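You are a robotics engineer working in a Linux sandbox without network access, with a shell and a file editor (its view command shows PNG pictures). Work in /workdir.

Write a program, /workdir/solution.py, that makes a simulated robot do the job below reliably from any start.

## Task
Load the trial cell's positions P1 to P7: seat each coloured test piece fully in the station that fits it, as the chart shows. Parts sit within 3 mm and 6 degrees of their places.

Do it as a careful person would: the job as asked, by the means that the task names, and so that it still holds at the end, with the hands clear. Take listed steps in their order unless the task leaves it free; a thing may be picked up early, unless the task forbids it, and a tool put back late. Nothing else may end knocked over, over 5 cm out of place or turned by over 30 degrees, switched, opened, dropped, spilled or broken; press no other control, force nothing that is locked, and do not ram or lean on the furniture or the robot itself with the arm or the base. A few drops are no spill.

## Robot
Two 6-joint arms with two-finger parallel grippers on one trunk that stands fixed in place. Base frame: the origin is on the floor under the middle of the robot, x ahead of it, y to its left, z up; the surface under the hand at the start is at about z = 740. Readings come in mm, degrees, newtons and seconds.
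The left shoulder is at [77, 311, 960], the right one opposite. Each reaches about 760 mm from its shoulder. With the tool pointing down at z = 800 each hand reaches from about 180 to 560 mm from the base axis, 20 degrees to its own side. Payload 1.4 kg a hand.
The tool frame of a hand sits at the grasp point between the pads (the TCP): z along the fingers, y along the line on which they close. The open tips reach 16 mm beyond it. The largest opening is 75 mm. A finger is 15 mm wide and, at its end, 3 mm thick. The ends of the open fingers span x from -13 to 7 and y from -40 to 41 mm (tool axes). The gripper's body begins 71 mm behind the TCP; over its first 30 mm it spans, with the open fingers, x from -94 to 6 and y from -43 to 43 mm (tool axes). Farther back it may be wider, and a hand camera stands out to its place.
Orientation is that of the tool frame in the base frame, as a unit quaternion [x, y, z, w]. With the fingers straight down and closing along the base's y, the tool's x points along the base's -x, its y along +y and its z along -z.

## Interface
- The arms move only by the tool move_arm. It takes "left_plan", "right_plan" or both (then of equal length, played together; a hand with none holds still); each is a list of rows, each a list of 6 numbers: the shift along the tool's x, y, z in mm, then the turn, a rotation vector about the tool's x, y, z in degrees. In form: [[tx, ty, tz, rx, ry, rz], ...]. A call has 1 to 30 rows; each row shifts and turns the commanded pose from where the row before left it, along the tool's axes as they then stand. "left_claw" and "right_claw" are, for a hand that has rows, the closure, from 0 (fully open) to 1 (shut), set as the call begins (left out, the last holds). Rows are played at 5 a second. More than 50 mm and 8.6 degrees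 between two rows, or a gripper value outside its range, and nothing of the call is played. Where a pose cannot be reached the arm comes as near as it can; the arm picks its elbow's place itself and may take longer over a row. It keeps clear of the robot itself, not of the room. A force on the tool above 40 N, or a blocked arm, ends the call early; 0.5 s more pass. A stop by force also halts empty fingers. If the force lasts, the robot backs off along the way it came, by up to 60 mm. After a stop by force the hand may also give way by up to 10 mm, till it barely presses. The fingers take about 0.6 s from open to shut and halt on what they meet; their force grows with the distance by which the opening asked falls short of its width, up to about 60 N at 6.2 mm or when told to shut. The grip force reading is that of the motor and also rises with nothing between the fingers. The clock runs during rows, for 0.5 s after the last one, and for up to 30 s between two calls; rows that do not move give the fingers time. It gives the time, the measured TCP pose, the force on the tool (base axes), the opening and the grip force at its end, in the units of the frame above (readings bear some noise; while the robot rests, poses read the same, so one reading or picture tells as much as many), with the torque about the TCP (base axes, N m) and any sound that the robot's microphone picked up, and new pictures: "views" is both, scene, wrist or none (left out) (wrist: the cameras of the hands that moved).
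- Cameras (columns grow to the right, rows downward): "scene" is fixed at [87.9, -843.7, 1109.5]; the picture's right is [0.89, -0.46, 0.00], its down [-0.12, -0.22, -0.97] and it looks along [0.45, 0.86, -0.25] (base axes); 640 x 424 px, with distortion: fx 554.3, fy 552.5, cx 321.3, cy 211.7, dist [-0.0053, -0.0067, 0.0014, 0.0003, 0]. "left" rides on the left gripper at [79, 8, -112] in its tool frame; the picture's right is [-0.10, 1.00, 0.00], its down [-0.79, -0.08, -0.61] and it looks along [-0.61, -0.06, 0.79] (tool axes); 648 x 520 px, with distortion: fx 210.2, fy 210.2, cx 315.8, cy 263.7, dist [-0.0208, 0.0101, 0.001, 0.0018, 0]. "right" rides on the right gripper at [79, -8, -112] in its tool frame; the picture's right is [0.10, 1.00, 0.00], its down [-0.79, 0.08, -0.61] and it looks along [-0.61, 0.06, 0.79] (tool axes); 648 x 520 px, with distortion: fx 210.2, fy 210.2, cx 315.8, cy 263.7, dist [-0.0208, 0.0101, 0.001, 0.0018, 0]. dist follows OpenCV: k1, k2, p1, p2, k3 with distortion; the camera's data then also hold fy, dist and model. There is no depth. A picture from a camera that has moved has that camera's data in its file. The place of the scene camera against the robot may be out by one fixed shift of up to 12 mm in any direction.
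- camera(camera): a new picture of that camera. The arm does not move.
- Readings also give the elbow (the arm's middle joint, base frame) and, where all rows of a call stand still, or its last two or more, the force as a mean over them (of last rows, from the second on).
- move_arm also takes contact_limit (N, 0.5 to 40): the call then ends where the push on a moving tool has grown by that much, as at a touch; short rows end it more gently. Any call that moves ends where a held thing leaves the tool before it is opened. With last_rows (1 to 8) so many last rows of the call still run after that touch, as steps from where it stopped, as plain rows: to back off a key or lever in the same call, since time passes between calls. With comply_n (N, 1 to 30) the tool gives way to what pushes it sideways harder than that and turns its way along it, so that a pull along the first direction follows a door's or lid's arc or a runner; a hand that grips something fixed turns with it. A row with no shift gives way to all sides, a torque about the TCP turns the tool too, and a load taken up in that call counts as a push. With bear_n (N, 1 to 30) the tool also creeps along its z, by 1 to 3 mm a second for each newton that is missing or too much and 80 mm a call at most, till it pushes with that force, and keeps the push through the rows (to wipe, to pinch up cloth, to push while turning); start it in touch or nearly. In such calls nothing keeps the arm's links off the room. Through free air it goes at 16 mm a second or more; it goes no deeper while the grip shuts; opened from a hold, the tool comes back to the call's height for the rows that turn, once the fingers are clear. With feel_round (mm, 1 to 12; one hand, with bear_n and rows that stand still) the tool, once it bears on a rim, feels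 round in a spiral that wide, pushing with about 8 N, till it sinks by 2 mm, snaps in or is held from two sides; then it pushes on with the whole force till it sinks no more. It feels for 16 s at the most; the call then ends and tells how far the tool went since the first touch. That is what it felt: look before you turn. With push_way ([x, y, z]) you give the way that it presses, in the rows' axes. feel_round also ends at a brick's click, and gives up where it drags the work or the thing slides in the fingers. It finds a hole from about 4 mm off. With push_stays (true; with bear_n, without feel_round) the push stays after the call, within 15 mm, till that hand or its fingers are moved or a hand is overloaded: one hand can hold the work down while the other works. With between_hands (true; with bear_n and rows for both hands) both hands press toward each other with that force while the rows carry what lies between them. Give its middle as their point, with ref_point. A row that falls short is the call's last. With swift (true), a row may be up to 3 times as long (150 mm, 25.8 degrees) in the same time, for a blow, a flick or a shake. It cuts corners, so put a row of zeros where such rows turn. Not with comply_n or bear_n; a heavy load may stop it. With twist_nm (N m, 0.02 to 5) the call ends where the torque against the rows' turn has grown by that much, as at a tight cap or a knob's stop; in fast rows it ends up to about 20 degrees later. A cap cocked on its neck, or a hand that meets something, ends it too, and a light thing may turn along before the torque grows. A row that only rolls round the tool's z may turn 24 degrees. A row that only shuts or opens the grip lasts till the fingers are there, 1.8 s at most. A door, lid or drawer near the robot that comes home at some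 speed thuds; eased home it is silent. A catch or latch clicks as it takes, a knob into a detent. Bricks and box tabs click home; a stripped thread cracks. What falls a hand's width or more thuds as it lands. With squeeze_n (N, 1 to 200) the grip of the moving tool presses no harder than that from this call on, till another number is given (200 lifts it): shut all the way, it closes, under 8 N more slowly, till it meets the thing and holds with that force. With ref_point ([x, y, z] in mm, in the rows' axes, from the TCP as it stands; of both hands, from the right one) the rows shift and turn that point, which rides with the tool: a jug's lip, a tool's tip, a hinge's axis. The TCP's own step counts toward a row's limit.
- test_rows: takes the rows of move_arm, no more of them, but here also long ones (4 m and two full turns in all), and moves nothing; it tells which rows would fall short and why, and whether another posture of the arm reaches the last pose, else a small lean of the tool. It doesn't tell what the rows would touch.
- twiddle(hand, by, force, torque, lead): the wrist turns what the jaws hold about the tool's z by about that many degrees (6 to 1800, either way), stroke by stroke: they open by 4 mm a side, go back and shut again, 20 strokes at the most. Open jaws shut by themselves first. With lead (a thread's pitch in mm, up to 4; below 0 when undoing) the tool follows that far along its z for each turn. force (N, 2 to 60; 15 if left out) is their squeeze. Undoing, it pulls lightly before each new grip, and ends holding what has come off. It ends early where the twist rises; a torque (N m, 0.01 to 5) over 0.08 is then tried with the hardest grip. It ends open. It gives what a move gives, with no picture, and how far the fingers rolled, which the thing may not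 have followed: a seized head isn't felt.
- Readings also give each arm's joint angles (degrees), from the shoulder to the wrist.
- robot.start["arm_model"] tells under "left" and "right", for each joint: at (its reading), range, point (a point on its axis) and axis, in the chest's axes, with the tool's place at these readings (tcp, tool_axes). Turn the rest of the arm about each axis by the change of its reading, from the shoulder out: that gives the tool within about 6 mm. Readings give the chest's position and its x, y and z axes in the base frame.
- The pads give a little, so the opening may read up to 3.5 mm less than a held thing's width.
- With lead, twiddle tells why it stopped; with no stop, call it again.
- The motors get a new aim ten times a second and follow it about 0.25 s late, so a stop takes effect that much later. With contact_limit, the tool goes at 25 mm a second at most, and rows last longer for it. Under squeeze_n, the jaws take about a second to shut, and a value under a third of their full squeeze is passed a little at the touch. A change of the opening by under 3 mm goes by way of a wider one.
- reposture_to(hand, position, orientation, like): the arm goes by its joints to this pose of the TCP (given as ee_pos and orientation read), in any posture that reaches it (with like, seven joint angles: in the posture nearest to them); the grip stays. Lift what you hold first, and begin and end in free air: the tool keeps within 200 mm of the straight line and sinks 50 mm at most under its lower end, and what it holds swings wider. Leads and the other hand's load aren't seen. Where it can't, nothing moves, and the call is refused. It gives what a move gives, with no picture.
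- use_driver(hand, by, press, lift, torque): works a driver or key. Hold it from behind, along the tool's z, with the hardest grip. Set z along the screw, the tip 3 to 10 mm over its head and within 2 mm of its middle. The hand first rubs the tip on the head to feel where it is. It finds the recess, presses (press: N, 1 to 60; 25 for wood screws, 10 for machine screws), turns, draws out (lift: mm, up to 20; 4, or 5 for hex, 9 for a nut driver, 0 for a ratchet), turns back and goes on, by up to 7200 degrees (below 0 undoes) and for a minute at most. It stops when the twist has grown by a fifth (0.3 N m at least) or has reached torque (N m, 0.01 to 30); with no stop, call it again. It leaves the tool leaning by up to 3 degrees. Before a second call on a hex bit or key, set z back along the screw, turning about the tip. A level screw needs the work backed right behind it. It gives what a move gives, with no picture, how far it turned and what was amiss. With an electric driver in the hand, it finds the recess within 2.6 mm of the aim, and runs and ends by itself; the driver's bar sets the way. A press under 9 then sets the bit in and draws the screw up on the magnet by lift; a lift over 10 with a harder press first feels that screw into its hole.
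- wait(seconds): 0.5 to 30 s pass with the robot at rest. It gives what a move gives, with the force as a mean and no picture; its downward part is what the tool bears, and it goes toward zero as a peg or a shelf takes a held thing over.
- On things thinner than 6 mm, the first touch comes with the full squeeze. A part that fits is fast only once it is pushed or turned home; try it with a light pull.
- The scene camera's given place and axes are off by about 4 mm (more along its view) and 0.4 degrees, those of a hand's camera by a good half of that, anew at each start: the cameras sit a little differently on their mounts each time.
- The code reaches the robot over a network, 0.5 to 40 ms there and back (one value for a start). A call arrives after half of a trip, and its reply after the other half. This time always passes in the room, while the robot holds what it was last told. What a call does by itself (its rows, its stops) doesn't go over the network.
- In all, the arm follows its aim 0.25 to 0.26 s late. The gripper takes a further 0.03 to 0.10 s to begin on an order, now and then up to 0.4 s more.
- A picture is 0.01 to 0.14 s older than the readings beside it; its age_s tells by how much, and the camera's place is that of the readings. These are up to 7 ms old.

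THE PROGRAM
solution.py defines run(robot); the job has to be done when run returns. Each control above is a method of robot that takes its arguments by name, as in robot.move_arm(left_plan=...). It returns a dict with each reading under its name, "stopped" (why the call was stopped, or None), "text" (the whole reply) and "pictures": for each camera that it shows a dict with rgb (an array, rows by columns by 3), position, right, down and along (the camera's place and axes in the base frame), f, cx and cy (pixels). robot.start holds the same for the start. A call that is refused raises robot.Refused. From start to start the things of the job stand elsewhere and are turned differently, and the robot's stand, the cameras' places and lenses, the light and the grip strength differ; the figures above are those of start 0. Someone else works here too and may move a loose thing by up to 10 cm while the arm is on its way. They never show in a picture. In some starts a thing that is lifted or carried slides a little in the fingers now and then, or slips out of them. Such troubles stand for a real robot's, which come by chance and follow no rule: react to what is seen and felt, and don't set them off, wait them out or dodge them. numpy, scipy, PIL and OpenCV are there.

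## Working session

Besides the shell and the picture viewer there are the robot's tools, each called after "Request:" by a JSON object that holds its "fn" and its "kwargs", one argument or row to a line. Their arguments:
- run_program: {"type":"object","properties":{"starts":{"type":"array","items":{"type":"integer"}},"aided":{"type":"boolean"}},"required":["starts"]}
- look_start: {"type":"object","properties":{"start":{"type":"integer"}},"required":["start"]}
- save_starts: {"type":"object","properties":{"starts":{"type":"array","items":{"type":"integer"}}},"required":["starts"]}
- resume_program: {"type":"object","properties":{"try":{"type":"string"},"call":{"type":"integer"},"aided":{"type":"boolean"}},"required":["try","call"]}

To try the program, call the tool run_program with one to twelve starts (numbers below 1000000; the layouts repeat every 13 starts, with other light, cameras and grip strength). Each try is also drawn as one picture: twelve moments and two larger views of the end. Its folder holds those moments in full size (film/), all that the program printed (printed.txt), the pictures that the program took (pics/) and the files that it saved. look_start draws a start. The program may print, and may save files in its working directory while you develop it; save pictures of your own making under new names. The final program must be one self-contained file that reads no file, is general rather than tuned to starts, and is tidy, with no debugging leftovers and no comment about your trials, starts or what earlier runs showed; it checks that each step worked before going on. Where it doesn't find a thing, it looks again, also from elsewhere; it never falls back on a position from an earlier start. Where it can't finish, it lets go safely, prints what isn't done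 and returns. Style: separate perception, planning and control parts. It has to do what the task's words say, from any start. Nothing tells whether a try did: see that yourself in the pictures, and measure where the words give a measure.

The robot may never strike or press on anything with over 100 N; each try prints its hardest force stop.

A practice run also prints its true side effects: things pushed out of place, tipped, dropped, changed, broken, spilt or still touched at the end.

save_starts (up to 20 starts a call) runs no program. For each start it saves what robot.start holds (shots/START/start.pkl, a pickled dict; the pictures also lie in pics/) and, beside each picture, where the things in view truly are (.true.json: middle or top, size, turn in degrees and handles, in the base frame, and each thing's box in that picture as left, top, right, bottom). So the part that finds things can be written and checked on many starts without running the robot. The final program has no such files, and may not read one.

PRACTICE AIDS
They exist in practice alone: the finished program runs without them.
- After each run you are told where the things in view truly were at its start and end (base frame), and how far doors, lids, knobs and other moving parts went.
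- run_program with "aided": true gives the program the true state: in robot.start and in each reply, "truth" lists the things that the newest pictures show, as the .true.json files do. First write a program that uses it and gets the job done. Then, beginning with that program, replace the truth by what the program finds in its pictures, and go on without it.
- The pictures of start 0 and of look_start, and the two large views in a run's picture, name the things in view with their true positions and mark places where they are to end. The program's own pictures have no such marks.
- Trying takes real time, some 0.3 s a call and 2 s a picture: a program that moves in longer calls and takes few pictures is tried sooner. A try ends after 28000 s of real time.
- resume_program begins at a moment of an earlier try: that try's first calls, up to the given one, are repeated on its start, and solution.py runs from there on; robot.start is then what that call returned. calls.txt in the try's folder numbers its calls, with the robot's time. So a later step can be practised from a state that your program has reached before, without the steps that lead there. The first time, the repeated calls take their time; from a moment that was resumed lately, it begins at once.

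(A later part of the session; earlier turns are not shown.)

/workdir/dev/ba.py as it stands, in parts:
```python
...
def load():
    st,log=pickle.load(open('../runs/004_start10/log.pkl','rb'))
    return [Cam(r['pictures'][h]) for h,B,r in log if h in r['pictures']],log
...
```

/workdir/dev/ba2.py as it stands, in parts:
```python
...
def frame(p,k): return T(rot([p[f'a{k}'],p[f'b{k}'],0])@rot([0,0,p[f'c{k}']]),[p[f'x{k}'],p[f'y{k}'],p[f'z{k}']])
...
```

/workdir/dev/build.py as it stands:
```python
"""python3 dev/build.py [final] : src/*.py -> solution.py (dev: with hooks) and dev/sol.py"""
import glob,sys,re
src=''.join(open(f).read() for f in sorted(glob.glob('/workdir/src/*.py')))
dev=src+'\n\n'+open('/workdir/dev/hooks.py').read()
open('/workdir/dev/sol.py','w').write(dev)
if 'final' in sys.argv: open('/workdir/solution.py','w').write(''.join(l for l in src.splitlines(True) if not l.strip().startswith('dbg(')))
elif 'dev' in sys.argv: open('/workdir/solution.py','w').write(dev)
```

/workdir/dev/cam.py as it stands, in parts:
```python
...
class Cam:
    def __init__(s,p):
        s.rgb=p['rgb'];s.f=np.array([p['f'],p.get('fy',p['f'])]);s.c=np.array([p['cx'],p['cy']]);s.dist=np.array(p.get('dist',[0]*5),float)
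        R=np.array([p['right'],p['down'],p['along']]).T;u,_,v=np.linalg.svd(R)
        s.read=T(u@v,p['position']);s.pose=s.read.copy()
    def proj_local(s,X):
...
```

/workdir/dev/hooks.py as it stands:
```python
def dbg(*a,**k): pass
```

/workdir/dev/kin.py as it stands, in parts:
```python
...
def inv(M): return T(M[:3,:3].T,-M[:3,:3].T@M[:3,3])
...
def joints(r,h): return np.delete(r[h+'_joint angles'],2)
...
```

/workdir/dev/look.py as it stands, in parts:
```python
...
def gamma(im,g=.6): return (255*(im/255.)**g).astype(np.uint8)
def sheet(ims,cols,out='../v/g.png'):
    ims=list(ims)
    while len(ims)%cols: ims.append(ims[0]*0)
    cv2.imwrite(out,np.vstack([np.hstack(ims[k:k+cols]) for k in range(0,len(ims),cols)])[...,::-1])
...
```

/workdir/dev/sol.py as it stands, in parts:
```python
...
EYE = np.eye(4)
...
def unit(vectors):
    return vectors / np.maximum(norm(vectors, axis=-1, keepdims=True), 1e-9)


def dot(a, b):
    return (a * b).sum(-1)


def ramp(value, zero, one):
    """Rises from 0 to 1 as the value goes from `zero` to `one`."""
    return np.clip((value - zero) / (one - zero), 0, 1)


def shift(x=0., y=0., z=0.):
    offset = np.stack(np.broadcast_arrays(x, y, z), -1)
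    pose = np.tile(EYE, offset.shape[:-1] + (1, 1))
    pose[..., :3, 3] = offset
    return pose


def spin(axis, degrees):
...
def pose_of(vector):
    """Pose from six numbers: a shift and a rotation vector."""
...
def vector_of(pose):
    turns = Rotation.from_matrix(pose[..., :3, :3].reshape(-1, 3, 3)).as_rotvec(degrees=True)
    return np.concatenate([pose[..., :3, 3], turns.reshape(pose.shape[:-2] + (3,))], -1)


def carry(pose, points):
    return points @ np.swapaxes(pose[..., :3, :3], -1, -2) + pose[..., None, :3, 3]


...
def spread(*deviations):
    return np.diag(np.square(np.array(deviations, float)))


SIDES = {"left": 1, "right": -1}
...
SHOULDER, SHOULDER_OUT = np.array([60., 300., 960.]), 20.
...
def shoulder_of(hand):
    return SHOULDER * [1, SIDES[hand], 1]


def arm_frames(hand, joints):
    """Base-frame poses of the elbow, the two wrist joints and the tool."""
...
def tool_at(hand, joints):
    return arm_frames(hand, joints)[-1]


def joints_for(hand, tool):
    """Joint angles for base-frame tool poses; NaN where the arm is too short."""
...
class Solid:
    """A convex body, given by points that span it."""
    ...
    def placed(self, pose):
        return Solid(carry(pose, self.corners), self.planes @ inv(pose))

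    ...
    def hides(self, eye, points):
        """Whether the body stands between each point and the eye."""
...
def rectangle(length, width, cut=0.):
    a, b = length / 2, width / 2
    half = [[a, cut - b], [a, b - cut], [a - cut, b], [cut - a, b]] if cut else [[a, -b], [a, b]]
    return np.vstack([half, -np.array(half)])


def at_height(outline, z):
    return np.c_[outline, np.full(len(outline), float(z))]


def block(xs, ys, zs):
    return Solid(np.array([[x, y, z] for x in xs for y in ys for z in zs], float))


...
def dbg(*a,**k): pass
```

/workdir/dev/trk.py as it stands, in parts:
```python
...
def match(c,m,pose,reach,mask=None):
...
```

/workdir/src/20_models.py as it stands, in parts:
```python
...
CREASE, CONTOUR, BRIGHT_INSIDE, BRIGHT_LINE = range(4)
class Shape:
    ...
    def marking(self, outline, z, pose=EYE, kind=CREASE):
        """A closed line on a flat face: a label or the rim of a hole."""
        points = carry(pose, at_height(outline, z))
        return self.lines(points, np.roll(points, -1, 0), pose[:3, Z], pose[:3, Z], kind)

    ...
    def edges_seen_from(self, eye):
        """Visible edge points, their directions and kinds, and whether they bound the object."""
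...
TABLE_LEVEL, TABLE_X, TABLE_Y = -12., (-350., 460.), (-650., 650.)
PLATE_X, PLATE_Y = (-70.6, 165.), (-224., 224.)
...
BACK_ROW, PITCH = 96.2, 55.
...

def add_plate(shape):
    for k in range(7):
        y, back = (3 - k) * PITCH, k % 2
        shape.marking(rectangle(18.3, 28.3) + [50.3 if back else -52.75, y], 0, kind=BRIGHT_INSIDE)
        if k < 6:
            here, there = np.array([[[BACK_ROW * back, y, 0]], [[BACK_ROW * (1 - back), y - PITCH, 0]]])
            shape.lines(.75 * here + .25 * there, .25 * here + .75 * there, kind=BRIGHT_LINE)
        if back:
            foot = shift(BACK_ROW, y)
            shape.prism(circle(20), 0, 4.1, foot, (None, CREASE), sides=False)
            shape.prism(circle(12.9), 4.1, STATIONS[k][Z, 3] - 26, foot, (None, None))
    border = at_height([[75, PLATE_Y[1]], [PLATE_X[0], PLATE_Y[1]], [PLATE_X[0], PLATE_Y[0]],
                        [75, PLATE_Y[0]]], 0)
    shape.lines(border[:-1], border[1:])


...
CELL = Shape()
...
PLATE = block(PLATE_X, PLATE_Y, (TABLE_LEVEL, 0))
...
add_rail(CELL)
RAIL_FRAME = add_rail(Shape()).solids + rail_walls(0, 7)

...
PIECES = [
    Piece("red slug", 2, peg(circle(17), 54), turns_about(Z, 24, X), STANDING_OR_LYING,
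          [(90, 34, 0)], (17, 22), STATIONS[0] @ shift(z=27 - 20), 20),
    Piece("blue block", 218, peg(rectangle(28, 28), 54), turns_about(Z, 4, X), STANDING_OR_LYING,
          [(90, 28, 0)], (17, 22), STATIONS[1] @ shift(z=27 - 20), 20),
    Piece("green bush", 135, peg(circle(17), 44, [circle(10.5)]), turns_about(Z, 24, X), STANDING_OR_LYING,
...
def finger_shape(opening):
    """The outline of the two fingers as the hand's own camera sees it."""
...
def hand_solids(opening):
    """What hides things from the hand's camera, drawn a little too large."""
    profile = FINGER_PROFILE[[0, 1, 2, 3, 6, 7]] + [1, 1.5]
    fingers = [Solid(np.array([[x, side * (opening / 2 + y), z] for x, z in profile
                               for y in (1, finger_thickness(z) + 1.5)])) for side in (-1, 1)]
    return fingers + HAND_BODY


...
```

View /workdir/v/g.png

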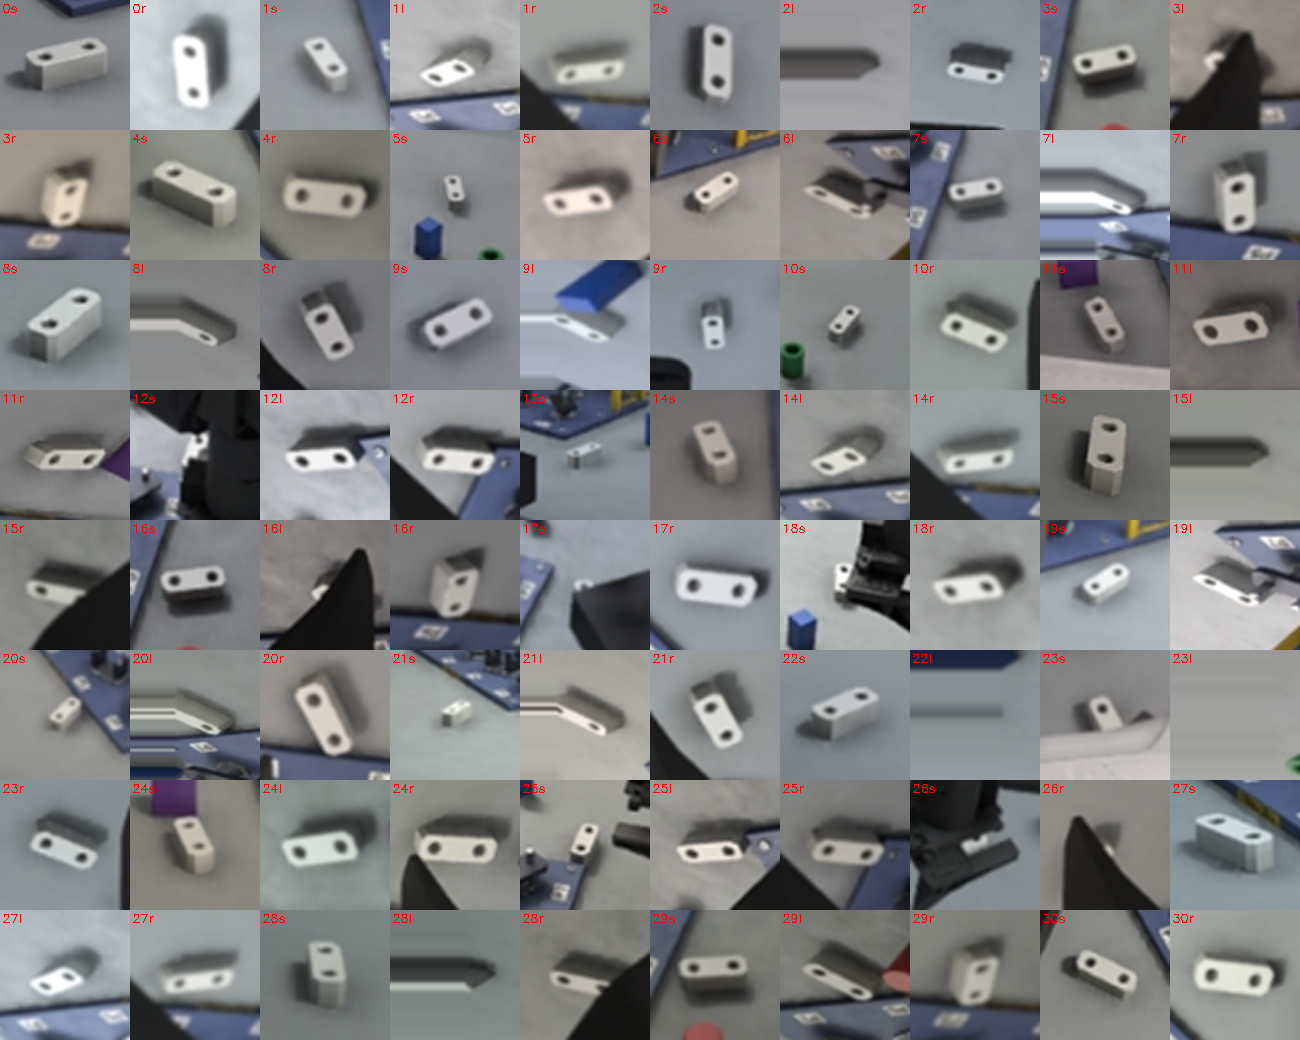

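```bash
cd /workdir/src; cat > 30_vision.py <<'E'


# ====================================================================================== perception

def white_of(picture):
    """The colour that grey has in this camera."""
    rgb = picture["rgb"].reshape(-1, 3).astype(np.float32)
    grey = rgb[(rgb.min(1) > 50) & (rgb.max(1) < 245) & (np.ptp(rgb, axis=1) < .25 * rgb.max(1))]
    return np.median(grey / grey.mean(1, keepdims=True), 0) if len(grey) else np.ones(3, np.float32)


class View:
    """A picture with its lens, its pose in the cell and the things that hide parts of it."""

    def __init__(self, picture, white):
        self.image = cv2.GaussianBlur(picture["rgb"].astype(np.float32) / white, (0, 0), .5)
        self.size = np.array(self.image.shape[1::-1])
        self.focal = np.array([picture["f"], picture.get("fy", picture["f"])])
        self.centre = np.array([picture["cx"], picture["cy"]])
        self.lens = np.array(picture.get("dist", [0] * 5), float)
        left, _, right = np.linalg.svd(np.array([picture[key] for key in ("right", "down", "along")]).T)
        self.given = shift(*picture["position"])
        self.given[:3, :3] = left @ right
        self.pose = self.given
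        self.hand = []          # solids in the camera's frame
        self.registered = False

    def pixels(self, local):
        flat = local[..., :2] / np.maximum(local[..., 2:], 1.)
        x, y = flat[..., 0], flat[..., 1]
        k1, k2, p1, p2, k3 = self.lens
        r2 = np.minimum(x * x + y * y, 6)
        gain = 1 + r2 * (k1 + r2 * (k2 + r2 * k3))
        bent = np.stack([x * gain + 2 * p1 * x * y + p2 * (r2 + 2 * x * x),
                         y * gain + 2 * p2 * x * y + p1 * (r2 + 2 * y * y)], -1)
        return np.clip(bent * self.focal + self.centre, -2e4, 2e4)

    def shows(self, local):
        uv = self.pixels(local)
        inside = (uv > 4).all(-1) & (uv < self.size - 5).all(-1)
        return inside & (norm(local[..., :2], axis=-1) < 2.2 * local[..., 2])

    def project(self, points):
        return self.pixels(carry(inv(self.pose), points))

    def on_level(self, uv, z):
        """Where a pixel's ray meets a level plane of the cell; None if it does not."""
        matrix = np.c_[np.diag(np.r_[self.focal, 0])[:, :2], np.r_[self.centre, 1]]
        flat = cv2.undistortPoints(np.array(uv, float).reshape(1, 1, 2), matrix, self.lens).ravel()
        way = self.pose[:3, :3] @ np.r_[flat, 1]
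        length = (z - self.pose[Z, 3]) / way[Z]
        return self.pose[:3, 3] + length * way if length > 0 else None

    def sample(self, image, uv):
        uv = uv.astype(np.float32)
        return cv2.remap(image, uv[..., 0], uv[..., 1], cv2.INTER_LINEAR, borderMode=cv2.BORDER_REPLICATE)

    def cover(self, solids, pose=None, grow=0):
        """Mask of solids that are given in the cell, or in a frame with this pose in the camera."""
        mask = np.zeros(self.size[::-1], np.uint8)
        pose = inv(self.pose) if pose is None else pose
        for solid in solids:
            local = carry(pose, solid.corners)
            if (local[:, Z] > 5).any():
                behind = local[:, Z] <= 5
                local = np.vstack([local[~behind], *(towards_lens(local[~behind], b) for b in local[behind])])
                fill_hull(mask, self.pixels(local))
        return cv2.dilate(mask, np.ones((2 * grow + 1,) * 2, np.uint8)) > 0

    @cached_property
    def hand_mask(self):
        return self.cover(self.hand, EYE, grow=1)

    @cached_property
    def hsv(self):
        return cv2.cvtColor(self.image / 255, cv2.COLOR_RGB2HSV)

    def hue_match(self, hue, tolerance):
        off = np.abs((self.hsv[..., 0] - hue + 180) % 360 - 180)
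        return ramp(off, 1.25 * tolerance, .75 * tolerance) * ramp(self.hsv[..., 2], .04, .1)

    def tint(self, piece):
        """How much each pixel looks like the piece, from 0 to 1."""
        saturation = self.hsv[..., 1]
        if piece.hue is None:
            light = cv2.GaussianBlur(self.image.mean(2), (0, 0), .7)
            around = cv2.morphologyEx(cv2.dilate(light, np.ones((3, 3))), cv2.MORPH_OPEN, np.ones((61, 61)))
            around = np.maximum(around, cv2.medianBlur(light.clip(0, 255).astype(np.uint8), 81))
            return ramp(light / (around + 1), 1.04, 1.13) * ramp(saturation, .25, .15) * ramp(light, 70, 100)
        gaps = [abs(piece.hue - other.hue) for other in PIECES if other is not piece and other.hue is not None]
        tint = self.hue_match(piece.hue, min(30, min(gaps) / 2)) * ramp(saturation, .2, .38)
        if abs(piece.hue - PLATE_HUE) < 30:
            tint = np.where(self.cover([PLATE], grow=2), tint * ramp(saturation, .48, .62), tint)
        return tint


def towards_lens(points, behind):
    """Where the lines from the points to one behind the camera come close to the lens."""
    part = (points[:, Z:] - 5) / (points[:, Z:] - behind[Z])
    return points + part * (behind - points)


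def fill_hull(mask, uv, value=1):
    hull = cv2.convexHull(np.round(uv * 8).astype(np.int32))
    cv2.fillConvexPoly(mask, hull, value, shift=3)


# ---- fitting a shape to the edges in a picture

PLATE_HUE = 228
EDGE_NOISE = .7


@dataclass
class Fit:
    change: np.ndarray       # the correction that was found, as a pose
    information: np.ndarray  # how firmly the picture fixes it
    quality: float           # the share of the expected edge points that lie on an edge
    count: int


def find_edges(view, uv, normals, kinds, reach, tint=None, outer=None):
    """The offset along each normal to the likeliest edge, and that edge's strength."""
    steps = np.arange(-reach - 1.5, reach + 1.51, .5)
    across = uv[:, None] + steps[:, None] * normals[:, None]
    tangents = (normals[:, ::-1] * [1, -1])[:, None]
    profile = sum(view.sample(view.image, across + k * tangents) for k in (-1, 0, 1)) / 3
    slope = (profile[:, 2:] - profile[:, :-2])[:, 1:-1]
    strength = np.sqrt(np.square(slope).mean(2))
    strength[kinds == BRIGHT_INSIDE] = slope[kinds == BRIGHT_INSIDE].mean(2).clip(0)
    light = np.pad(profile[kinds == BRIGHT_LINE].mean(2), ((0, 0), (2, 2)), mode="edge")
    strength[kinds == BRIGHT_LINE] = (light[:, 4:-4] - np.maximum(light[:, :-8], light[:, 8:])).clip(0)
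    offsets, middle = steps[3:-3], strength[:, 1:-1]
    peaks = (middle >= strength[:, :-2]) & (middle > strength[:, 2:]) & (middle > 3.5)
    score = peaks * np.sqrt(middle) * np.exp(-.5 * (offsets / (.6 * reach)) ** 2)
    if tint is not None:
        colour = view.sample(tint, across)
        fall = (colour[:, :-6] - colour[:, 6:]).clip(0)
        score *= np.where(outer[:, None], .25 + fall, 1)
    rows, best = np.arange(len(uv)), score.argmax(1)
    before, peak, after = (strength[rows, best + k] for k in range(3))
    between = .25 * (before - after) / np.minimum(before - 2 * peak + after, -1e-6)
    found = score[rows, best] > 0
    return np.where(found, offsets[best] + between, 0), np.where(found, peak, 0)


def fit_edges(view, shape, pivot, placing, covariance, reaches, blockers=(), tint=None, start=None):
    """Finds the change for which the shape, at pivot @ change @ placing in the camera, fits the picture.

    The covariance tells how large a change is likely; blockers are solids in the camera's frame."""
    prior = inv(covariance)
    change = np.zeros(6) if start is None else np.array(start, float)
    for turn, reach in enumerate(reaches):
        in_pivot = pose_of(change) @ placing
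        in_camera = pivot @ in_pivot
        if turn in (0, len(reaches) - 2):
            points, along, kinds, outer = shape.edges_seen_from(inv(in_camera)[:3, 3])
            local = carry(in_camera, points)
            seen = np.flatnonzero(view.shows(local))
            for solid in (*view.hand, *blockers):
                seen = seen[~solid.hides(np.zeros(3), local[seen])]
            points, along, kinds, outer = points[seen], along[seen], kinds[seen], outer[seen]
        if len(points) < 12:
            return Fit(EYE, np.zeros((6, 6)), 0., 0)
        local = carry(in_camera, points)
        uv = view.pixels(local)
        normals = unit(view.pixels(carry(in_camera, points + .5 * along)) - uv)[:, ::-1] * [1, -1]
        offsets, strength = find_edges(view, uv, normals, kinds, reach, tint, outer)
        pull = normals * view.focal / local[:, Z:]
        pull = np.c_[pull, -dot(pull, local[:, :2]) / local[:, Z]] @ pivot[:3, :3]
        slopes = np.c_[pull, np.radians(np.cross(carry(in_pivot, points) - change[:3], pull))]
        trust = ramp(strength, 0, 25) * np.where(kinds >= BRIGHT_INSIDE, 3, 1) / EDGE_NOISE ** 2
        step = np.zeros(6)
        for width in (.5, .5, .3, .2, .2, .2):
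            weighted = slopes.T * trust / (1 + ((offsets - slopes @ step) / (width * reach)) ** 2)
            information = weighted @ slopes
            step = np.linalg.solve(information + prior, weighted @ offsets - prior @ change)
        change += step
    on_edge = (strength > 0) & (np.abs(offsets - slopes @ step) < .8)
    quality = np.average(on_edge, weights=np.where(kinds >= BRIGHT_INSIDE, 3, 1))
    return Fit(pose_of(change), information, quality, len(points))


# ---- finding the cell

CELL_QUALITY = .55


def plate_guesses(view, distance, yaws, count):
    """Where the blue plate may be, as poses in the frame in which the view's pose is given."""
    cell_size = 5.
    axis = np.arange(-distance - 300, distance + 301, cell_size)
    local = carry(inv(view.pose), at_height(np.stack(np.meshgrid(axis, axis, indexing="ij"), -1).reshape(-1, 2), 0))
    local = local.reshape(len(axis), len(axis), 3)
    blue = view.hue_match(PLATE_HUE, 30) * ramp(view.hsv[..., 1], .14, .26)
    evidence = view.shows(local) * view.sample(((blue - .25) * ~view.hand_mask).astype(np.float32),
                                               view.pixels(local))
    x, y = np.meshgrid(*[np.arange(-300, 301, cell_size)] * 2, indexing="ij")
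    guesses = []
    for yaw in yaws:
        cos, sin = spin(Z, yaw)[:2, X]
        u, v = x * cos + y * sin, y * cos - x * sin
        beyond = np.maximum(np.maximum(PLATE_X[0] - u, u - PLATE_X[1]), np.abs(v) - PLATE_Y[1])
        template = np.select([beyond < 0, beyond < 30], [1, -1.5]).astype(np.float32)
        score = cv2.matchTemplate(evidence.astype(np.float32), template, cv2.TM_CCORR)
        i, j = np.unravel_index(score.argmax(), score.shape)
        guesses.append((score[i, j], shift(axis[i] + 300, axis[j] + 300) @ spin(Z, yaw)))
    return [pose for _, pose in sorted(guesses, key=lambda guess: -guess[0])[:count]]


def search_cell(view, distance, yaws):
    """The camera's pose in the cell, when its present estimate may be far off."""
    fits = []
    for guess in plate_guesses(view, distance, yaws, 3):
        pivot = inv(view.pose) @ guess
        for nudge in ((0, 0, 0), (8, 0, 0), (-8, 0, 0), (0, 8, 0), (0, -8, 0), (0, 0, 2), (0, 0, -2)):
            fit = fit_edges(view, CELL, pivot, EYE, spread(30, 30, 20, 4, 4, 4), (12, 9, 6, 4, 3, 2, 2),
                            start=np.r_[nudge[:2], 0, 0, 0, nudge[2]])
            fits.append((fit.quality * (fit.count > 150), inv(pivot @ fit.change)))
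            if fits[-1][0] > CELL_QUALITY + .12:
                return fits[-1]
    return max(fits, key=lambda found: found[0])


def find_mount(view, tool, opening):
    """The camera's true pose on its hand, from the outline of the fingers."""
    nominal = inv(tool) @ view.given
    fit = fit_edges(view, finger_shape(opening), EYE, inv(nominal), spread(3, 3, 3, .25, .25, .25),
                    (14, 10, 6, 4, 3, 2, 2))
    dbg("mount", fit)
    return nominal @ inv(fit.change)


class Calibration:
    """Where the cell stands and how the arms differ from their readings, learnt from pictures."""

    ARM_USUAL = np.r_[np.zeros(6), .85, -.43, .42, .39, 0, 0, 0, .2, .2]   # offsets, sag, wind-up
    ARM_SPREAD = np.r_[np.full(6, 2.5), np.full(3, .5), np.full(6, .15)]
    LEFT_OVER = spread(.7, .7, .7, .17, .17, .17)

    def __init__(self, cell):
        self.usual = np.r_[cell[:3, 3], 0, 0, vector_of(cell)[5], self.ARM_USUAL, self.ARM_USUAL]
        self.prior = inv(spread(20, 20, 12, .1, .1, 2, *self.ARM_SPREAD, *self.ARM_SPREAD))
        self.values, self.covariance = self.usual.copy(), inv(self.prior)
        self.sightings = {hand: [] for hand in SIDES}

    @property
    def cell(self):
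        return pose_of(self.values[:6])

    def joint_error(self, hand, joints, lag=0., values=None):
        """True joint angles less their readings; lag is the reading less the command."""
        values = self.values if values is None else values
        arm = values[..., 6:21] if hand == "left" else values[..., 21:]
        sag = np.insert(arm[..., 6:9] * gravity_levers(hand, joints), [0, 3, 3], 0, axis=-1)
        return arm[..., :6] + sag + arm[..., 9:] * lag

    def tool(self, hand, joints, lag=0., values=None):
        """The tool's true pose in the cell at these readings."""
        cell = pose_of((self.values if values is None else values)[..., :6])
        return inv(cell) @ tool_at(hand, joints + self.joint_error(hand, joints, lag, values))

    def readings_for(self, hand, tool):
        true = joints_for(hand, self.cell @ tool)
        return true - self.joint_error(hand, true)

    def linearised(self, hand, joints, lag, mount, measured):
        """The cameras' modelled poses against the measured ones, and the slopes of that."""
        trials = self.values + np.vstack([np.zeros(len(self.values)), .01 * np.eye(len(self.values))])
        misses = vector_of(inv(measured) @ self.tool(hand, joints, lag, trials[:, None]) @ mount)
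        return misses[0], np.moveaxis(misses[1:] - misses[0], 0, -1) / .01

    def camera(self, hand, joints, lag, mount):
        """The expected pose of a hand's camera, and its covariance."""
        pose = self.tool(hand, joints, lag) @ mount
        slopes = self.linearised(hand, joints[None], lag[None], mount, pose)[1][0]
        return pose, slopes @ self.covariance @ slopes.T + 2 * self.LEFT_OVER

    def add(self, hand, joints, lag, mount, measured, information):
        weight = information @ inv(np.eye(6) + self.LEFT_OVER @ information)
        self.sightings[hand].append((joints, lag, mount, measured, weight))
        for _ in range(2):
            normal, pull = self.prior.copy(), self.prior @ (self.usual - self.values)
            for name, sightings in self.sightings.items():
                if sightings:
                    *seen, weights = (np.array(column) for column in zip(*sightings))
                    misses, slopes = self.linearised(name, *seen)
                    oddness = np.einsum("ni,nij,nj->n", misses, weights, misses)
                    weights = weights / (1 + oddness / 60 * (len(sightings) > 4))[:, None, None]
                    weighted = np.einsum("nik,nij->nkj", slopes, weights)
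                    normal += np.einsum("nkj,njl->kl", weighted, slopes)
                    pull -= np.einsum("nkj,nj->k", weighted, misses)
            self.covariance = inv(normal)
            self.values = self.values + self.covariance @ pull


def gravity_levers(hand, joints):
    """How far the hand's weight hangs out from joints 2, 3 and 4, against a middling posture."""
    elbow, bend, _, tool = arm_frames(hand, joints)
    points = np.stack([carry(tool, np.array([[-20., 0., -120.]]))[..., 0, :], elbow[..., :3, 3], bend[..., :3, 3]])
    heading = np.radians(-SIDES[hand] * joints[..., 0])
    weight, at_elbow, at_bend = dot((points - shoulder_of(hand))[..., :2], np.stack([np.cos(heading), np.sin(heading)], -1))
    return np.stack([(weight - SHOULDER_OUT) / 400, (weight - at_elbow) / 250, (weight - at_bend) / 100], -1)


# ---- finding the pieces

PIECE_QUALITY = .5


@dataclass
class Sighting:
    pose: np.ndarray
    score: float
    distance: float


def floor_under(point):
    """The level on which a loose piece would rest here."""
    on_plate = PLATE_X[0] < point[X] < PLATE_X[1] and PLATE_Y[0] < point[Y] < PLATE_Y[1]
    return 0. if on_plate else TABLE_LEVEL


def on_table(point):
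    inside = TABLE_X[0] < point[X] < TABLE_X[1] and TABLE_Y[0] < point[Y] < TABLE_Y[1]
    return inside and (point[X] < 230 or abs(point[Y]) > 380)


def resting(piece, turn, x, y):
    """The pose of a piece that lies at this place under this turn."""
    return shift(x, y, floor_under((x, y)) - carry(turn, piece.shape.corners)[..., Z].min(-1)) @ turn


def stencils(view, piece, pose):
    """Masks of where the piece may show its colour and where it must, and their corner in the picture."""
    outlines = [view.project(carry(pose, solid.corners)) for solid in piece.shape.solids]
    corner = np.floor(np.vstack(outlines).min(0))
    width, height = np.clip(np.vstack(outlines).max(0) - corner + 2, 2, 400).astype(int)
    may = np.zeros((height, width), np.float32)
    for outline in outlines:
        fill_hull(may, outline - corner)
    if piece.hue is not None:
        return may, may, corner
    corners, must = carry(pose, piece.shape.corners), np.zeros_like(may)
    fill_hull(must, view.project(corners[corners[:, Z] > corners[:, Z].max() - 1]) - corner)
    return may, must, corner


def colour_matches(view, piece, tint, hidden, middle, turns):
    """Resting poses near a patch of colour, each with how well its outline covers the colour."""
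    matches = []
    span = int(55 * view.focal[0] / max(carry(inv(view.pose), middle[None])[0, Z], 60) * 1.6) + 6
    origin = np.round(view.project(middle[None])[0]).astype(int) - span
    grid = np.stack(np.meshgrid(*[np.arange(2 * span)] * 2), -1) + origin
    inside = (grid >= 0).all(-1) & (grid < view.size).all(-1)
    rows, columns = np.clip(grid[..., 1], 0, view.size[1] - 1), np.clip(grid[..., 0], 0, view.size[0] - 1)
    colour = (tint[rows, columns] * inside).astype(np.float32)
    bare = ((1 - colour) * (inside & ~hidden[rows, columns])).astype(np.float32)
    for turn in turns:
        pose = resting(piece, turn, *middle[:2])
        may, must, corner = stencils(view, piece, pose)
        if max(may.shape) >= 2 * span:
            continue
        hits, misses = (cv2.matchTemplate(image, stencil, cv2.TM_CCORR) for image, stencil in ((colour, may), (bare, must)))
        row, column = np.unravel_index((hits - .7 * misses).argmax(), hits.shape)
        near = colour[max(row - 6, 0):row + may.shape[0] + 6, max(column - 6, 0):column + may.shape[1] + 6].sum()
        place = view.on_level(view.project(pose[None, :3, 3])[0] + origin + [column, row] - corner, pose[Z, 3])
        if place is not None:
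            overlap = hits[row, column] / max(near + misses[row, column], .4 * must.sum())
            matches.append((overlap, resting(piece, turn, *place[:2])))
    return sorted(matches, key=lambda match: -match[0])


def refine_piece(view, piece, pose, covariance, reaches, others, tint):
    """Fits a piece that is near this pose in the cell; the covariance is in the cell's axes."""
    to_camera, middle = inv(view.pose), shift(*pose[:3, 3])
    near = [solid for solid in (*CELL.solids, *others) if norm(solid.middle - pose[:3, 3]) < solid.radius + 200]
    fit = fit_edges(view, piece.shape, to_camera @ middle, inv(middle) @ pose, covariance, reaches,
                    [solid.placed(to_camera) for solid in near], tint if piece.hue is not None else None)
    return middle @ fit.change @ inv(middle) @ pose, fit


def find_piece(view, piece, others=(), near=None, radius=np.inf):
    """The best sighting of a loose piece in this view, or None. Others are solids that may hide it."""
    tint = view.tint(piece)
    hidden = view.hand_mask | view.cover([*CELL.solids, *RAIL_FRAME, *others], grow=1)
    if piece.hue is None:
        hidden_colour = hidden | view.cover(LABELS, grow=2)
    else:
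        hidden_colour = view.cover(RAIL_FRAME, grow=2) & (abs(piece.hue - RAIL_HUE) < 30)
    tint, hidden = tint * ~hidden_colour, hidden | hidden_colour
    solid = cv2.morphologyEx((tint > .5).astype(np.uint8), cv2.MORPH_OPEN, np.ones((2, 2)))
    _, _, boxes, middles = cv2.connectedComponentsWithStats(cv2.morphologyEx(solid, cv2.MORPH_CLOSE, np.ones((3, 3))))
    patches = []
    for area, uv in zip(boxes[1:, cv2.CC_STAT_AREA], middles[1:]):
        middle = view.on_level(uv, TABLE_LEVEL + 22)
        if middle is not None and on_table(middle) and (near is None or norm(middle[:2] - near[:2]) < radius):
            share = area / stencils(view, piece, resting(piece, EYE, *middle[:2]))[1].sum().clip(1)
            if .15 < share < 3.5 and area > 15:
                patches.append((abs(np.log(share)), middle))
    turns = [spin(Z, yaw) @ rest for k, rest in enumerate(piece.rests)
             for yaw in (np.arange(0, 180, 15.) if k else piece.yaws)]
    best = None
    for _, middle in sorted(patches, key=lambda patch: patch[0])[:4]:
        for overlap, guess in colour_matches(view, piece, tint, hidden, middle, turns)[:4]:
            if overlap < .45:
                break
            pose, fit = refine_piece(view, piece, guess, spread(8, 8, 1, .3, .3, 12), (5, 4, 3, 2, 2), others, tint)
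            score = (overlap + fit.quality) / 2 + .04 * (pose[Z, Z] > .9)
            if fit.quality > PIECE_QUALITY and (best is None or score > best.score):
                best = Sighting(pose, score, norm(pose[:3, 3] - view.pose[:3, 3]) / view.focal[0])
    return best
E
python3 - <<'E'
import re
p='/workdir/src/20_models.py';s=open(p).read()
s=s.replace('''def add_plate(shape):
    for k in range(7):
        y, back = (3 - k) * PITCH, k % 2
        shape.marking(rectangle(18.3, 28.3) + [50.3 if back else -52.75, y], 0, kind=BRIGHT_INSIDE)
''','''LABEL_OUTLINES = [rectangle(18.3, 28.3) + [50.3 if k % 2 else -52.75, (3 - k) * PITCH] for k in range(7)]
PLATE_HUE, RAIL_HUE = 228, 48


def add_plate(shape):
    for k, label in enumerate(LABEL_OUTLINES):
        y, back = (3 - k) * PITCH, k % 2
        shape.marking(label, 0, kind=BRIGHT_INSIDE)
''')
s=s.replace('''RAIL_FRAME = add''','''LABELS = [Solid(np.vstack([at_height(label, z) for z in (-1, 0)])) for label in LABEL_OUTLINES]
RAIL_FRAME = add''')
open(p,'w').write(s)
p='/workdir/src/30_vision.py';s=open(p).read()
s=s.replace('PLATE_HUE = 228\n','');open(p,'w').write(s)
E
cd ../dev; python3 build.py; cat > t1.py <<'E'
import time,pickle,json,sys
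from sol import *
import kin
np.set_printoptions(precision=1,suppress=True,linewidth=170)
NAMES=['slug','block','bush','plug','shaft','key','link']
def truth(s):
    th={}
    for c in('scene','left','right'):
        for t in json.load(open(f'../shots/{s}/pics/000_{c}.true.json'))['things']: th[t['name'].split()[-1]]=t
    return th
if __name__=='__main__':
  out={}
  for s in range(int(sys.argv[1]),int(sys.argv[2])):
    d=pickle.load(open(f'../shots/{s}/start.pkl','rb'));t0=time.time()
    p=d['pictures']['scene'];v=View(p,white_of(p));G=shift(500,0,752);v.pose=inv(G)@v.given
    q,P=search_cell(v,600,np.arange(-90,91,3));v.pose=P;F=v.given@inv(P)
    line=f'{s} scene q{q:.2f} {vector_of(F)} {time.time()-t0:.1f}s';views={'scene':(P,q)}
    for h in SIDES:
        t0=time.time();p=d['pictures'][h];w=View(p,white_of(p));tool=kin.pose(d,h);m=find_mount(w,tool,75)
        w.hand=[x.placed(inv(m)) for x in hand_solids(75)]
        cal=Calibration(F);j=joints_for(h,tool);P0,C=cal.camera(h,j,0*j,m);w.pose=P0
        q,P=search_cell(w,100,np.arange(-12,13,3));line+=f' | {h} q{q:.2f} {vector_of(inv(P)@P0)} {time.time()-t0:.1f}s';views[h]=(P,q,m)
    print(line);out[s]=views
  pickle.dump(out,open(f't1_{sys.argv[1]}.pkl','wb'))
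E
export OPENBLAS_NUM_THREADS=1; (python3 t1.py 0 17 > /tmp/a.txt & python3 t1.py 17 33 > /tmp/b.txt; wait); cat /tmp/a.txt /tmp/b.txt
```

```text
0 scene q0.80 [562.6   7.7 757.6   0.   -0.3  -0.1] 0.3s | left q0.38 [189.3  49.3  65.1   7.1 -11.7   6.4] 1.5s | right q0.76 [ -1.6 -18.4   4.9  -2.7   1.4   2. ] 0.2s
1 scene q0.81 [606.7 -44.  769.7   0.2  -0.1  -0. ] 0.3s | left q0.84 [-11.2  -6.5  15.6   0.    2.7  -2.3] 0.2s | right q0.68 [ -4.8 -17.9  16.6  -1.7  -2.7   1. ] 0.2s
2 scene q0.85 [ 516.1 -108.6  763.8   -0.    -0.4    0. ] 0.3s | left q0.82 [  5.1 -13.    5.1  -1.4   2.3  -0.5] 0.5s | right q0.48 [ 41.7 -76.3  -4.5  -2.6  -1.    0. ] 1.7s
3 scene q0.89 [615.8  56.9 753.5   0.5  -0.2   0.2] 0.3s | left q0.32 [-19.3  30.9 -34.3   7.7   6.7   0.7] 1.2s | right q0.65 [-5.3 -4.9 -3.7  1.6  1.2  0.6] 2.1s
4 scene q0.82 [ 315.  -468.2  762.8   -0.     0.   -44.7] 0.4s | left q0.78 [ 6.2 -5.1 21.4 -2.5 -0.5 -0.9] 0.2s | right q0.77 [-2.5  6.  10.   2.8  1.5 -4.5] 0.3s
5 scene q0.87 [523.7   5.8 762.2   0.2  -0.5   0.2] 0.4s | left q0.83 [-11.9   0.5   4.7   4.9  -0.7  -0.9] 0.3s | right q0.73 [  6.  -24.4   0.9  -2.8  -0.4   3.8] 0.2s
6 scene q0.75 [557.3   4.2 757.7  -0.   -0.5  -0.1] 0.4s | left q0.40 [50.9 30.6 28.2 -1.4  4.  -3.9] 1.5s | right q0.73 [-5.5  3.7 -0.5  2.1 -2.2  0.4] 0.2s
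7 scene q0.86 [513.  -97.  761.    0.3  -0.2  -0.1] 0.4s | left q0.69 [-7.2 -2.4  4.2  1.5  0.6 -1.2] 0.3s | right q0.53 [21.1 -2.8 -5.8  0.8 -0.3  3.5] 2.0s
8 scene q0.84 [557.5 -59.1 759.5  -0.    0.3  -0. ] 0.4s | left q0.84 [ 13.5 -12.    4.5  -2.3   1.9   3. ] 1.8s | right q0.89 [13.1  6.7  9.1  2.5  1.1  1.1] 0.2s
9 scene q0.87 [505.  -44.5 760.6   0.2  -0.1   0.5] 0.4s | left q0.83 [-1.6  3.1 13.4 -0.1 -1.9 -1.5] 0.3s | right q0.69 [-21.6   2.4  -6.5   1.2   2.7  -7.2] 0.5s
10 scene q0.88 [503.7  -8.1 752.4  -0.    0.1  -0.5] 0.3s | left q0.85 [ 8.3  3.5  1.2  0.4 -0.2  1.2] 0.2s | right q0.81 [ 8.2 14.1  6.2  2.  -1.3  1.6] 0.2s
11 scene q0.80 [510.3  98.2 761.4  -0.   -0.4   0.1] 0.3s | left q0.89 [13.8  0.4 10.7  2.1 -5.1  4.2] 0.2s | right q0.86 [  5.6 -12.1   5.6  -2.5  -4.1   1.6] 0.2s
12 scene q0.87 [512.3  47.8 769.8  -0.1  -0.3  -0.1] 0.4s | left q0.93 [ -6.5 -13.7  17.2  -0.6   2.5  -2.2] 0.5s | right q0.83 [ -1.9 -10.8  11.4   0.5  -0.2  -1.9] 0.8s
13 scene q0.50 [645.   -5.7 717.9  -1.1  -3.9  -7.2] 2.0s | left q0.84 [ -65.5  -64.1 -115.9    5.4    3.5   -3.3] 1.7s | right q0.84 [-48.2 -10.6 -49.2  -2.6   1.7  -6.6] 0.2s
14 scene q0.82 [605.8 -55.3 753.   -0.5  -0.6   0.3] 0.3s | left q0.83 [ 2.9  5.2  4.1  0.1  2.4 -2.1] 0.2s | right q0.77 [ 5.3 -3.2 -7.5 -1.3 -2.9  0.9] 0.2s
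15 scene q0.81 [513.9 -95.6 757.4  -0.   -0.3  -0.1] 0.4s | left q0.84 [-8.8 -8.6  2.9 -1.5  2.4 -0.7] 0.3s | right q0.83 [-9.7 -7.3  3.9 -0.7  2.8 -3.6] 0.3s
16 scene q0.89 [611.3  49.5 761.7   0.1   0.    0. ] 0.4s | left q0.88 [ 3.1  3.6 11.9  4.3  2.1  1.2] 0.9s | right q0.74 [ 0.3 -1.3  8.2  1.9  1.4  0.4] 0.3s
17 scene q0.85 [ 330.6 -464.8  756.9    0.2   -0.6  -45.1] 0.4s | left q0.83 [  3.2 -11.2   1.5  -2.6  -0.3  -0.5] 0.3s | right q0.68 [-6.8 -2.2 -6.9  2.7  1.5 -4.5] 0.3s
18 scene q0.87 [507.6  -5.2 767.2  -0.   -0.1  -0.3] 0.4s | left q0.36 [ 96.1 -22.8  89.4   0.8  -7.4   0.5] 1.5s | right q0.72 [ 13.8 -13.6  15.5  -2.8   0.    3.6] 0.2s
19 scene q0.76 [565.1   7.5 772.6   0.5  -0.7  -0.3] 0.3s | left q0.83 [ -7.5 -13.5  12.7   1.1  -1.6   2. ] 0.8s | right q0.52 [-17.  -11.9 -51.6   3.2  -4.4   0.5] 1.4s
20 scene q0.80 [507.9 -99.1 754.1   0.1  -0.7   0.2] 0.3s | left q0.85 [-3.5  9.6  6.2  1.8  0.3 -1.1] 0.2s | right q0.87 [-3.3  9.   4.9  3.9  0.2  2.5] 0.2s
21 scene q0.80 [560.1 -47.3 760.3  -0.2  -0.4   0.2] 0.3s | left q0.47 [ 40.  -10.   42.6  -2.3  -1.9   3.4] 1.7s | right q0.87 [3.6 0.6 7.3 2.3 0.8 1.3] 0.2s
22 scene q0.84 [508.4 -50.3 753.9   0.   -0.2  -0.1] 0.3s | left q0.77 [ 2.1 -0.3  3.4 -0.9 -1.1 -1.7] 0.3s | right q0.86 [-10.4  -0.1   5.2  -1.1   5.1  -6.5] 0.2s
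23 scene q0.88 [506.9  -6.1 763.9  -0.   -0.3  -0.4] 0.3s | left q0.84 [ 7.  -5.7  8.7  0.4 -0.4  1.5] 0.2s | right q0.85 [ 6.9  4.  12.7  2.  -1.2  1.6] 0.2s
24 scene q0.81 [516.8  94.9 762.7   0.   -0.6  -0.3] 0.4s | left q0.76 [ 12.8 -13.3   5.9   1.2  -4.5   4.1] 0.3s | right q0.92 [ 18.  -16.2   4.6  -2.6  -0.4   3.7] 0.2s
25 scene q0.87 [514.8  49.3 763.4  -0.5   0.1   0.4] 0.4s | left q0.89 [ -7.  -12.8  10.6  -0.8   2.2  -1.8] 0.2s | right q0.78 [ -0.  -13.3   1.    0.4  -0.8  -1.5] 0.3s
26 scene q0.67 [550.6   3.9 755.8  -0.1  -0.1   0.3] 0.4s | left q0.40 [183.7  28.9  90.1   3.4 -11.8   6. ] 2.0s | right q0.83 [-6.4 -3.3  2.  -2.6 -2.6 -0.6] 0.2s
27 scene q0.86 [613.1 -42.5 759.   -0.   -0.2   0. ] 0.4s | left q0.80 [-15.8  -5.8   3.5   0.1   2.8  -2.4] 0.2s | right q0.69 [ -0.3 -18.2   0.4  -1.8  -3.1   0.9] 0.2s
28 scene q0.77 [ 514.9 -101.   759.5   -0.    -0.5   -0.3] 0.3s | left q0.85 [ -4.7 -11.6   2.7  -1.3   2.3  -0.7] 0.2s | right q0.86 [-5.  -8.9  4.3 -0.6  3.2 -3.4] 0.2s
29 scene q0.87 [615.3  55.9 760.8   0.4  -0.5   0.1] 0.3s | left q0.41 [112.6 -45.4 162.7  -1.9 -13.1  -0.2] 1.2s | right q0.64 [-6.5 -8.  -0.4  1.8  1.1  0.4] 1.8s
30 scene q0.57 [ 326.7 -466.4  757.7    0.     0.1  -45.4] 2.3s | left q0.87 [ 1.  -9.7  1.9 -2.1  0.2 -1.1] 0.2s | right q0.81 [-8.1  2.3 -1.6  2.9  1.8 -4.9] 0.9s
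31 scene q0.29 [480.8  20.4 810.1  -1.3   2.7  -1. ] 2.4s | left q0.33 [ 83.4 -23.1 -57.2   2.1   2.8  -1.6] 1.6s | right q0.31 [-103.1    0.4   -5.1    1.4   -0.4    0.4] 1.6s
32 scene q0.86 [563.4  -5.1 768.    0.2   0.    0.1] 0.3s | left q0.83 [ 8.  -6.5 11.8  1.3 -1.9  2.2] 0.2s | right q0.83 [ 8.7 -8.2  4.3  1.9 -2.5  0.5] 0.8s
```

```bash
cd /workdir/dev; python3 - <<'E'
import pickle,numpy as np,cv2
from look import sheet
ims=[]
for s,c in [(13,'scene'),(31,'scene'),(30,'scene'),(26,'scene'),(0,'left'),(2,'right'),(3,'left'),(6,'left'),(7,'right'),(18,'left'),(19,'right'),(31,'right')]:
    d=pickle.load(open(f'../shots/{s}/start.pkl','rb'));o=cv2.resize(d['pictures'][c]['rgb'],(400,300),interpolation=cv2.INTER_AREA);cv2.putText(o,f'{s}{c}',(2,14),0,.5,(255,0,0));ims.append(o)
sheet(ims,4)
E
```

```text
(no output)
```

View /workdir/v/g.png

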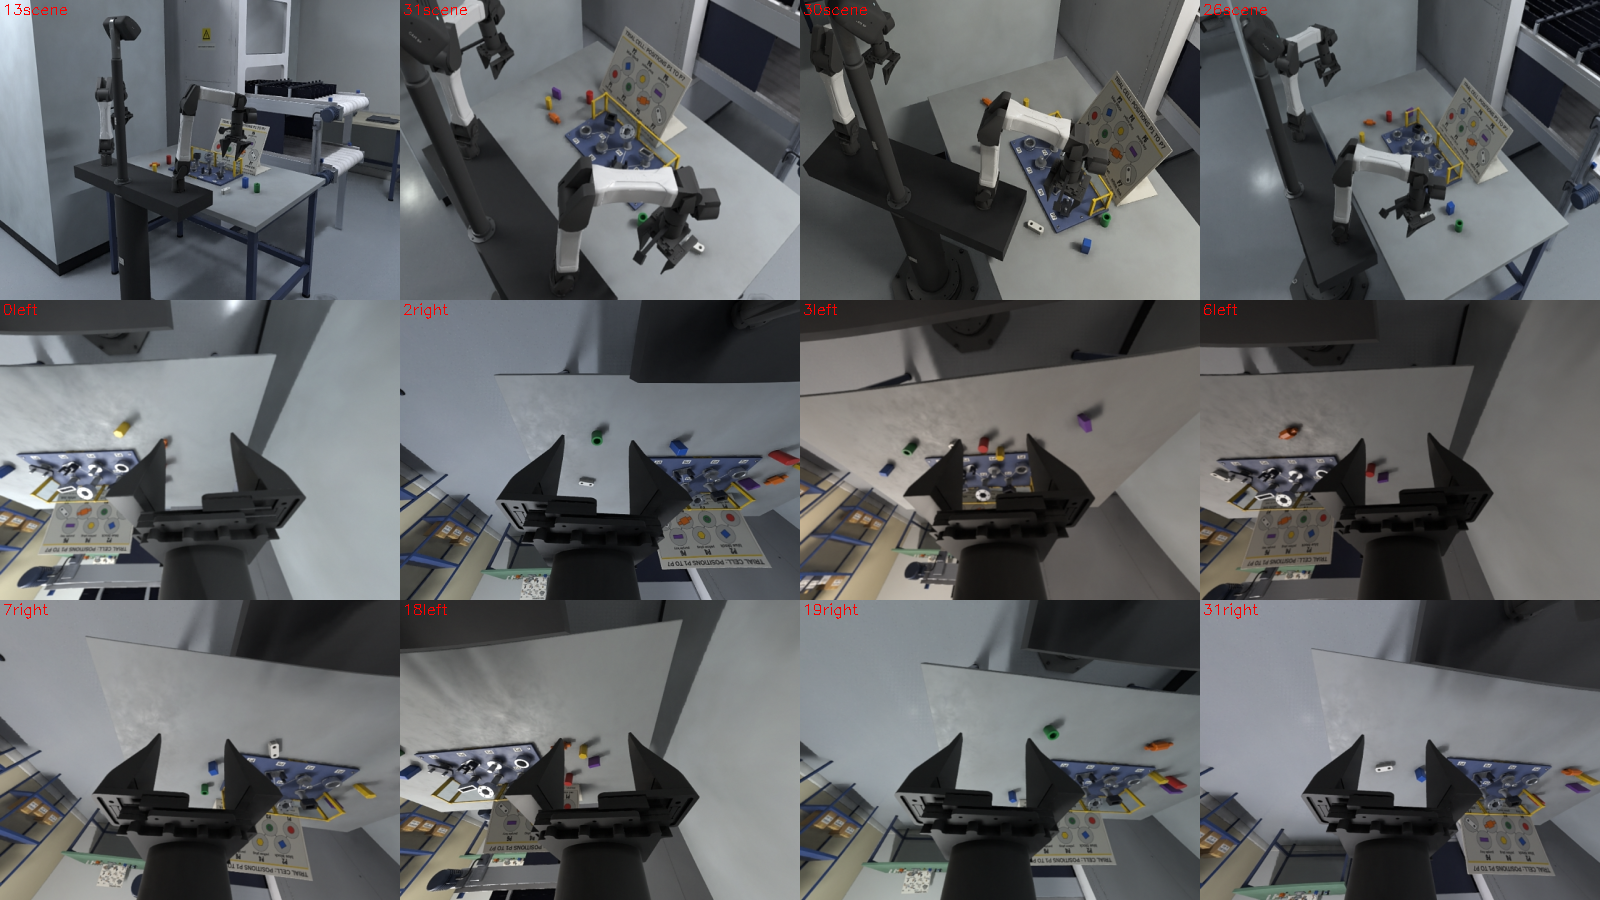

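```bash
cd /workdir/dev; python3 - <<'E'
import pickle,numpy as np,cv2
from look import sheet,gamma
from sol import *
import kin
ims=[]
B=block((-110,110),(-400,400),(790,850))
for s in (13,30,26,31):
    d=pickle.load(open(f'../shots/{s}/start.pkl','rb'));p=d['pictures']['scene'];v=View(p,np.ones(3,np.float32))
    im=gamma(cv2.resize(p['rgb'],None,fx=1.3,fy=1.3),.55)
    c=v.project(B.corners)*1.3
    for i in range(8):
        for j in range(i):
            if bin(i^j).count('1')==1: cv2.line(im,tuple(c[i].astype(int)),tuple(c[j].astype(int)),(255,0,0),1)
    for h in SIDES:
        q=joints_for(h,kin.pose(d,h));P=np.array([shoulder_of(h)]+[f[:3,3] for f in arm_frames(h,q)])
        cv2.polylines(im,[(v.project(P)*1.3).astype(np.int32)],False,(0,255,0))
    ims.append(cv2.resize(im,(832,624)) if im.shape[:2]!=(624,832) and 0 else cv2.copyMakeBorder(im,0,max(0,640-im.shape[0]),0,max(0,840-im.shape[1]),0)[:640,:840])
sheet(ims,2)
E
```

```text
(no output)
```

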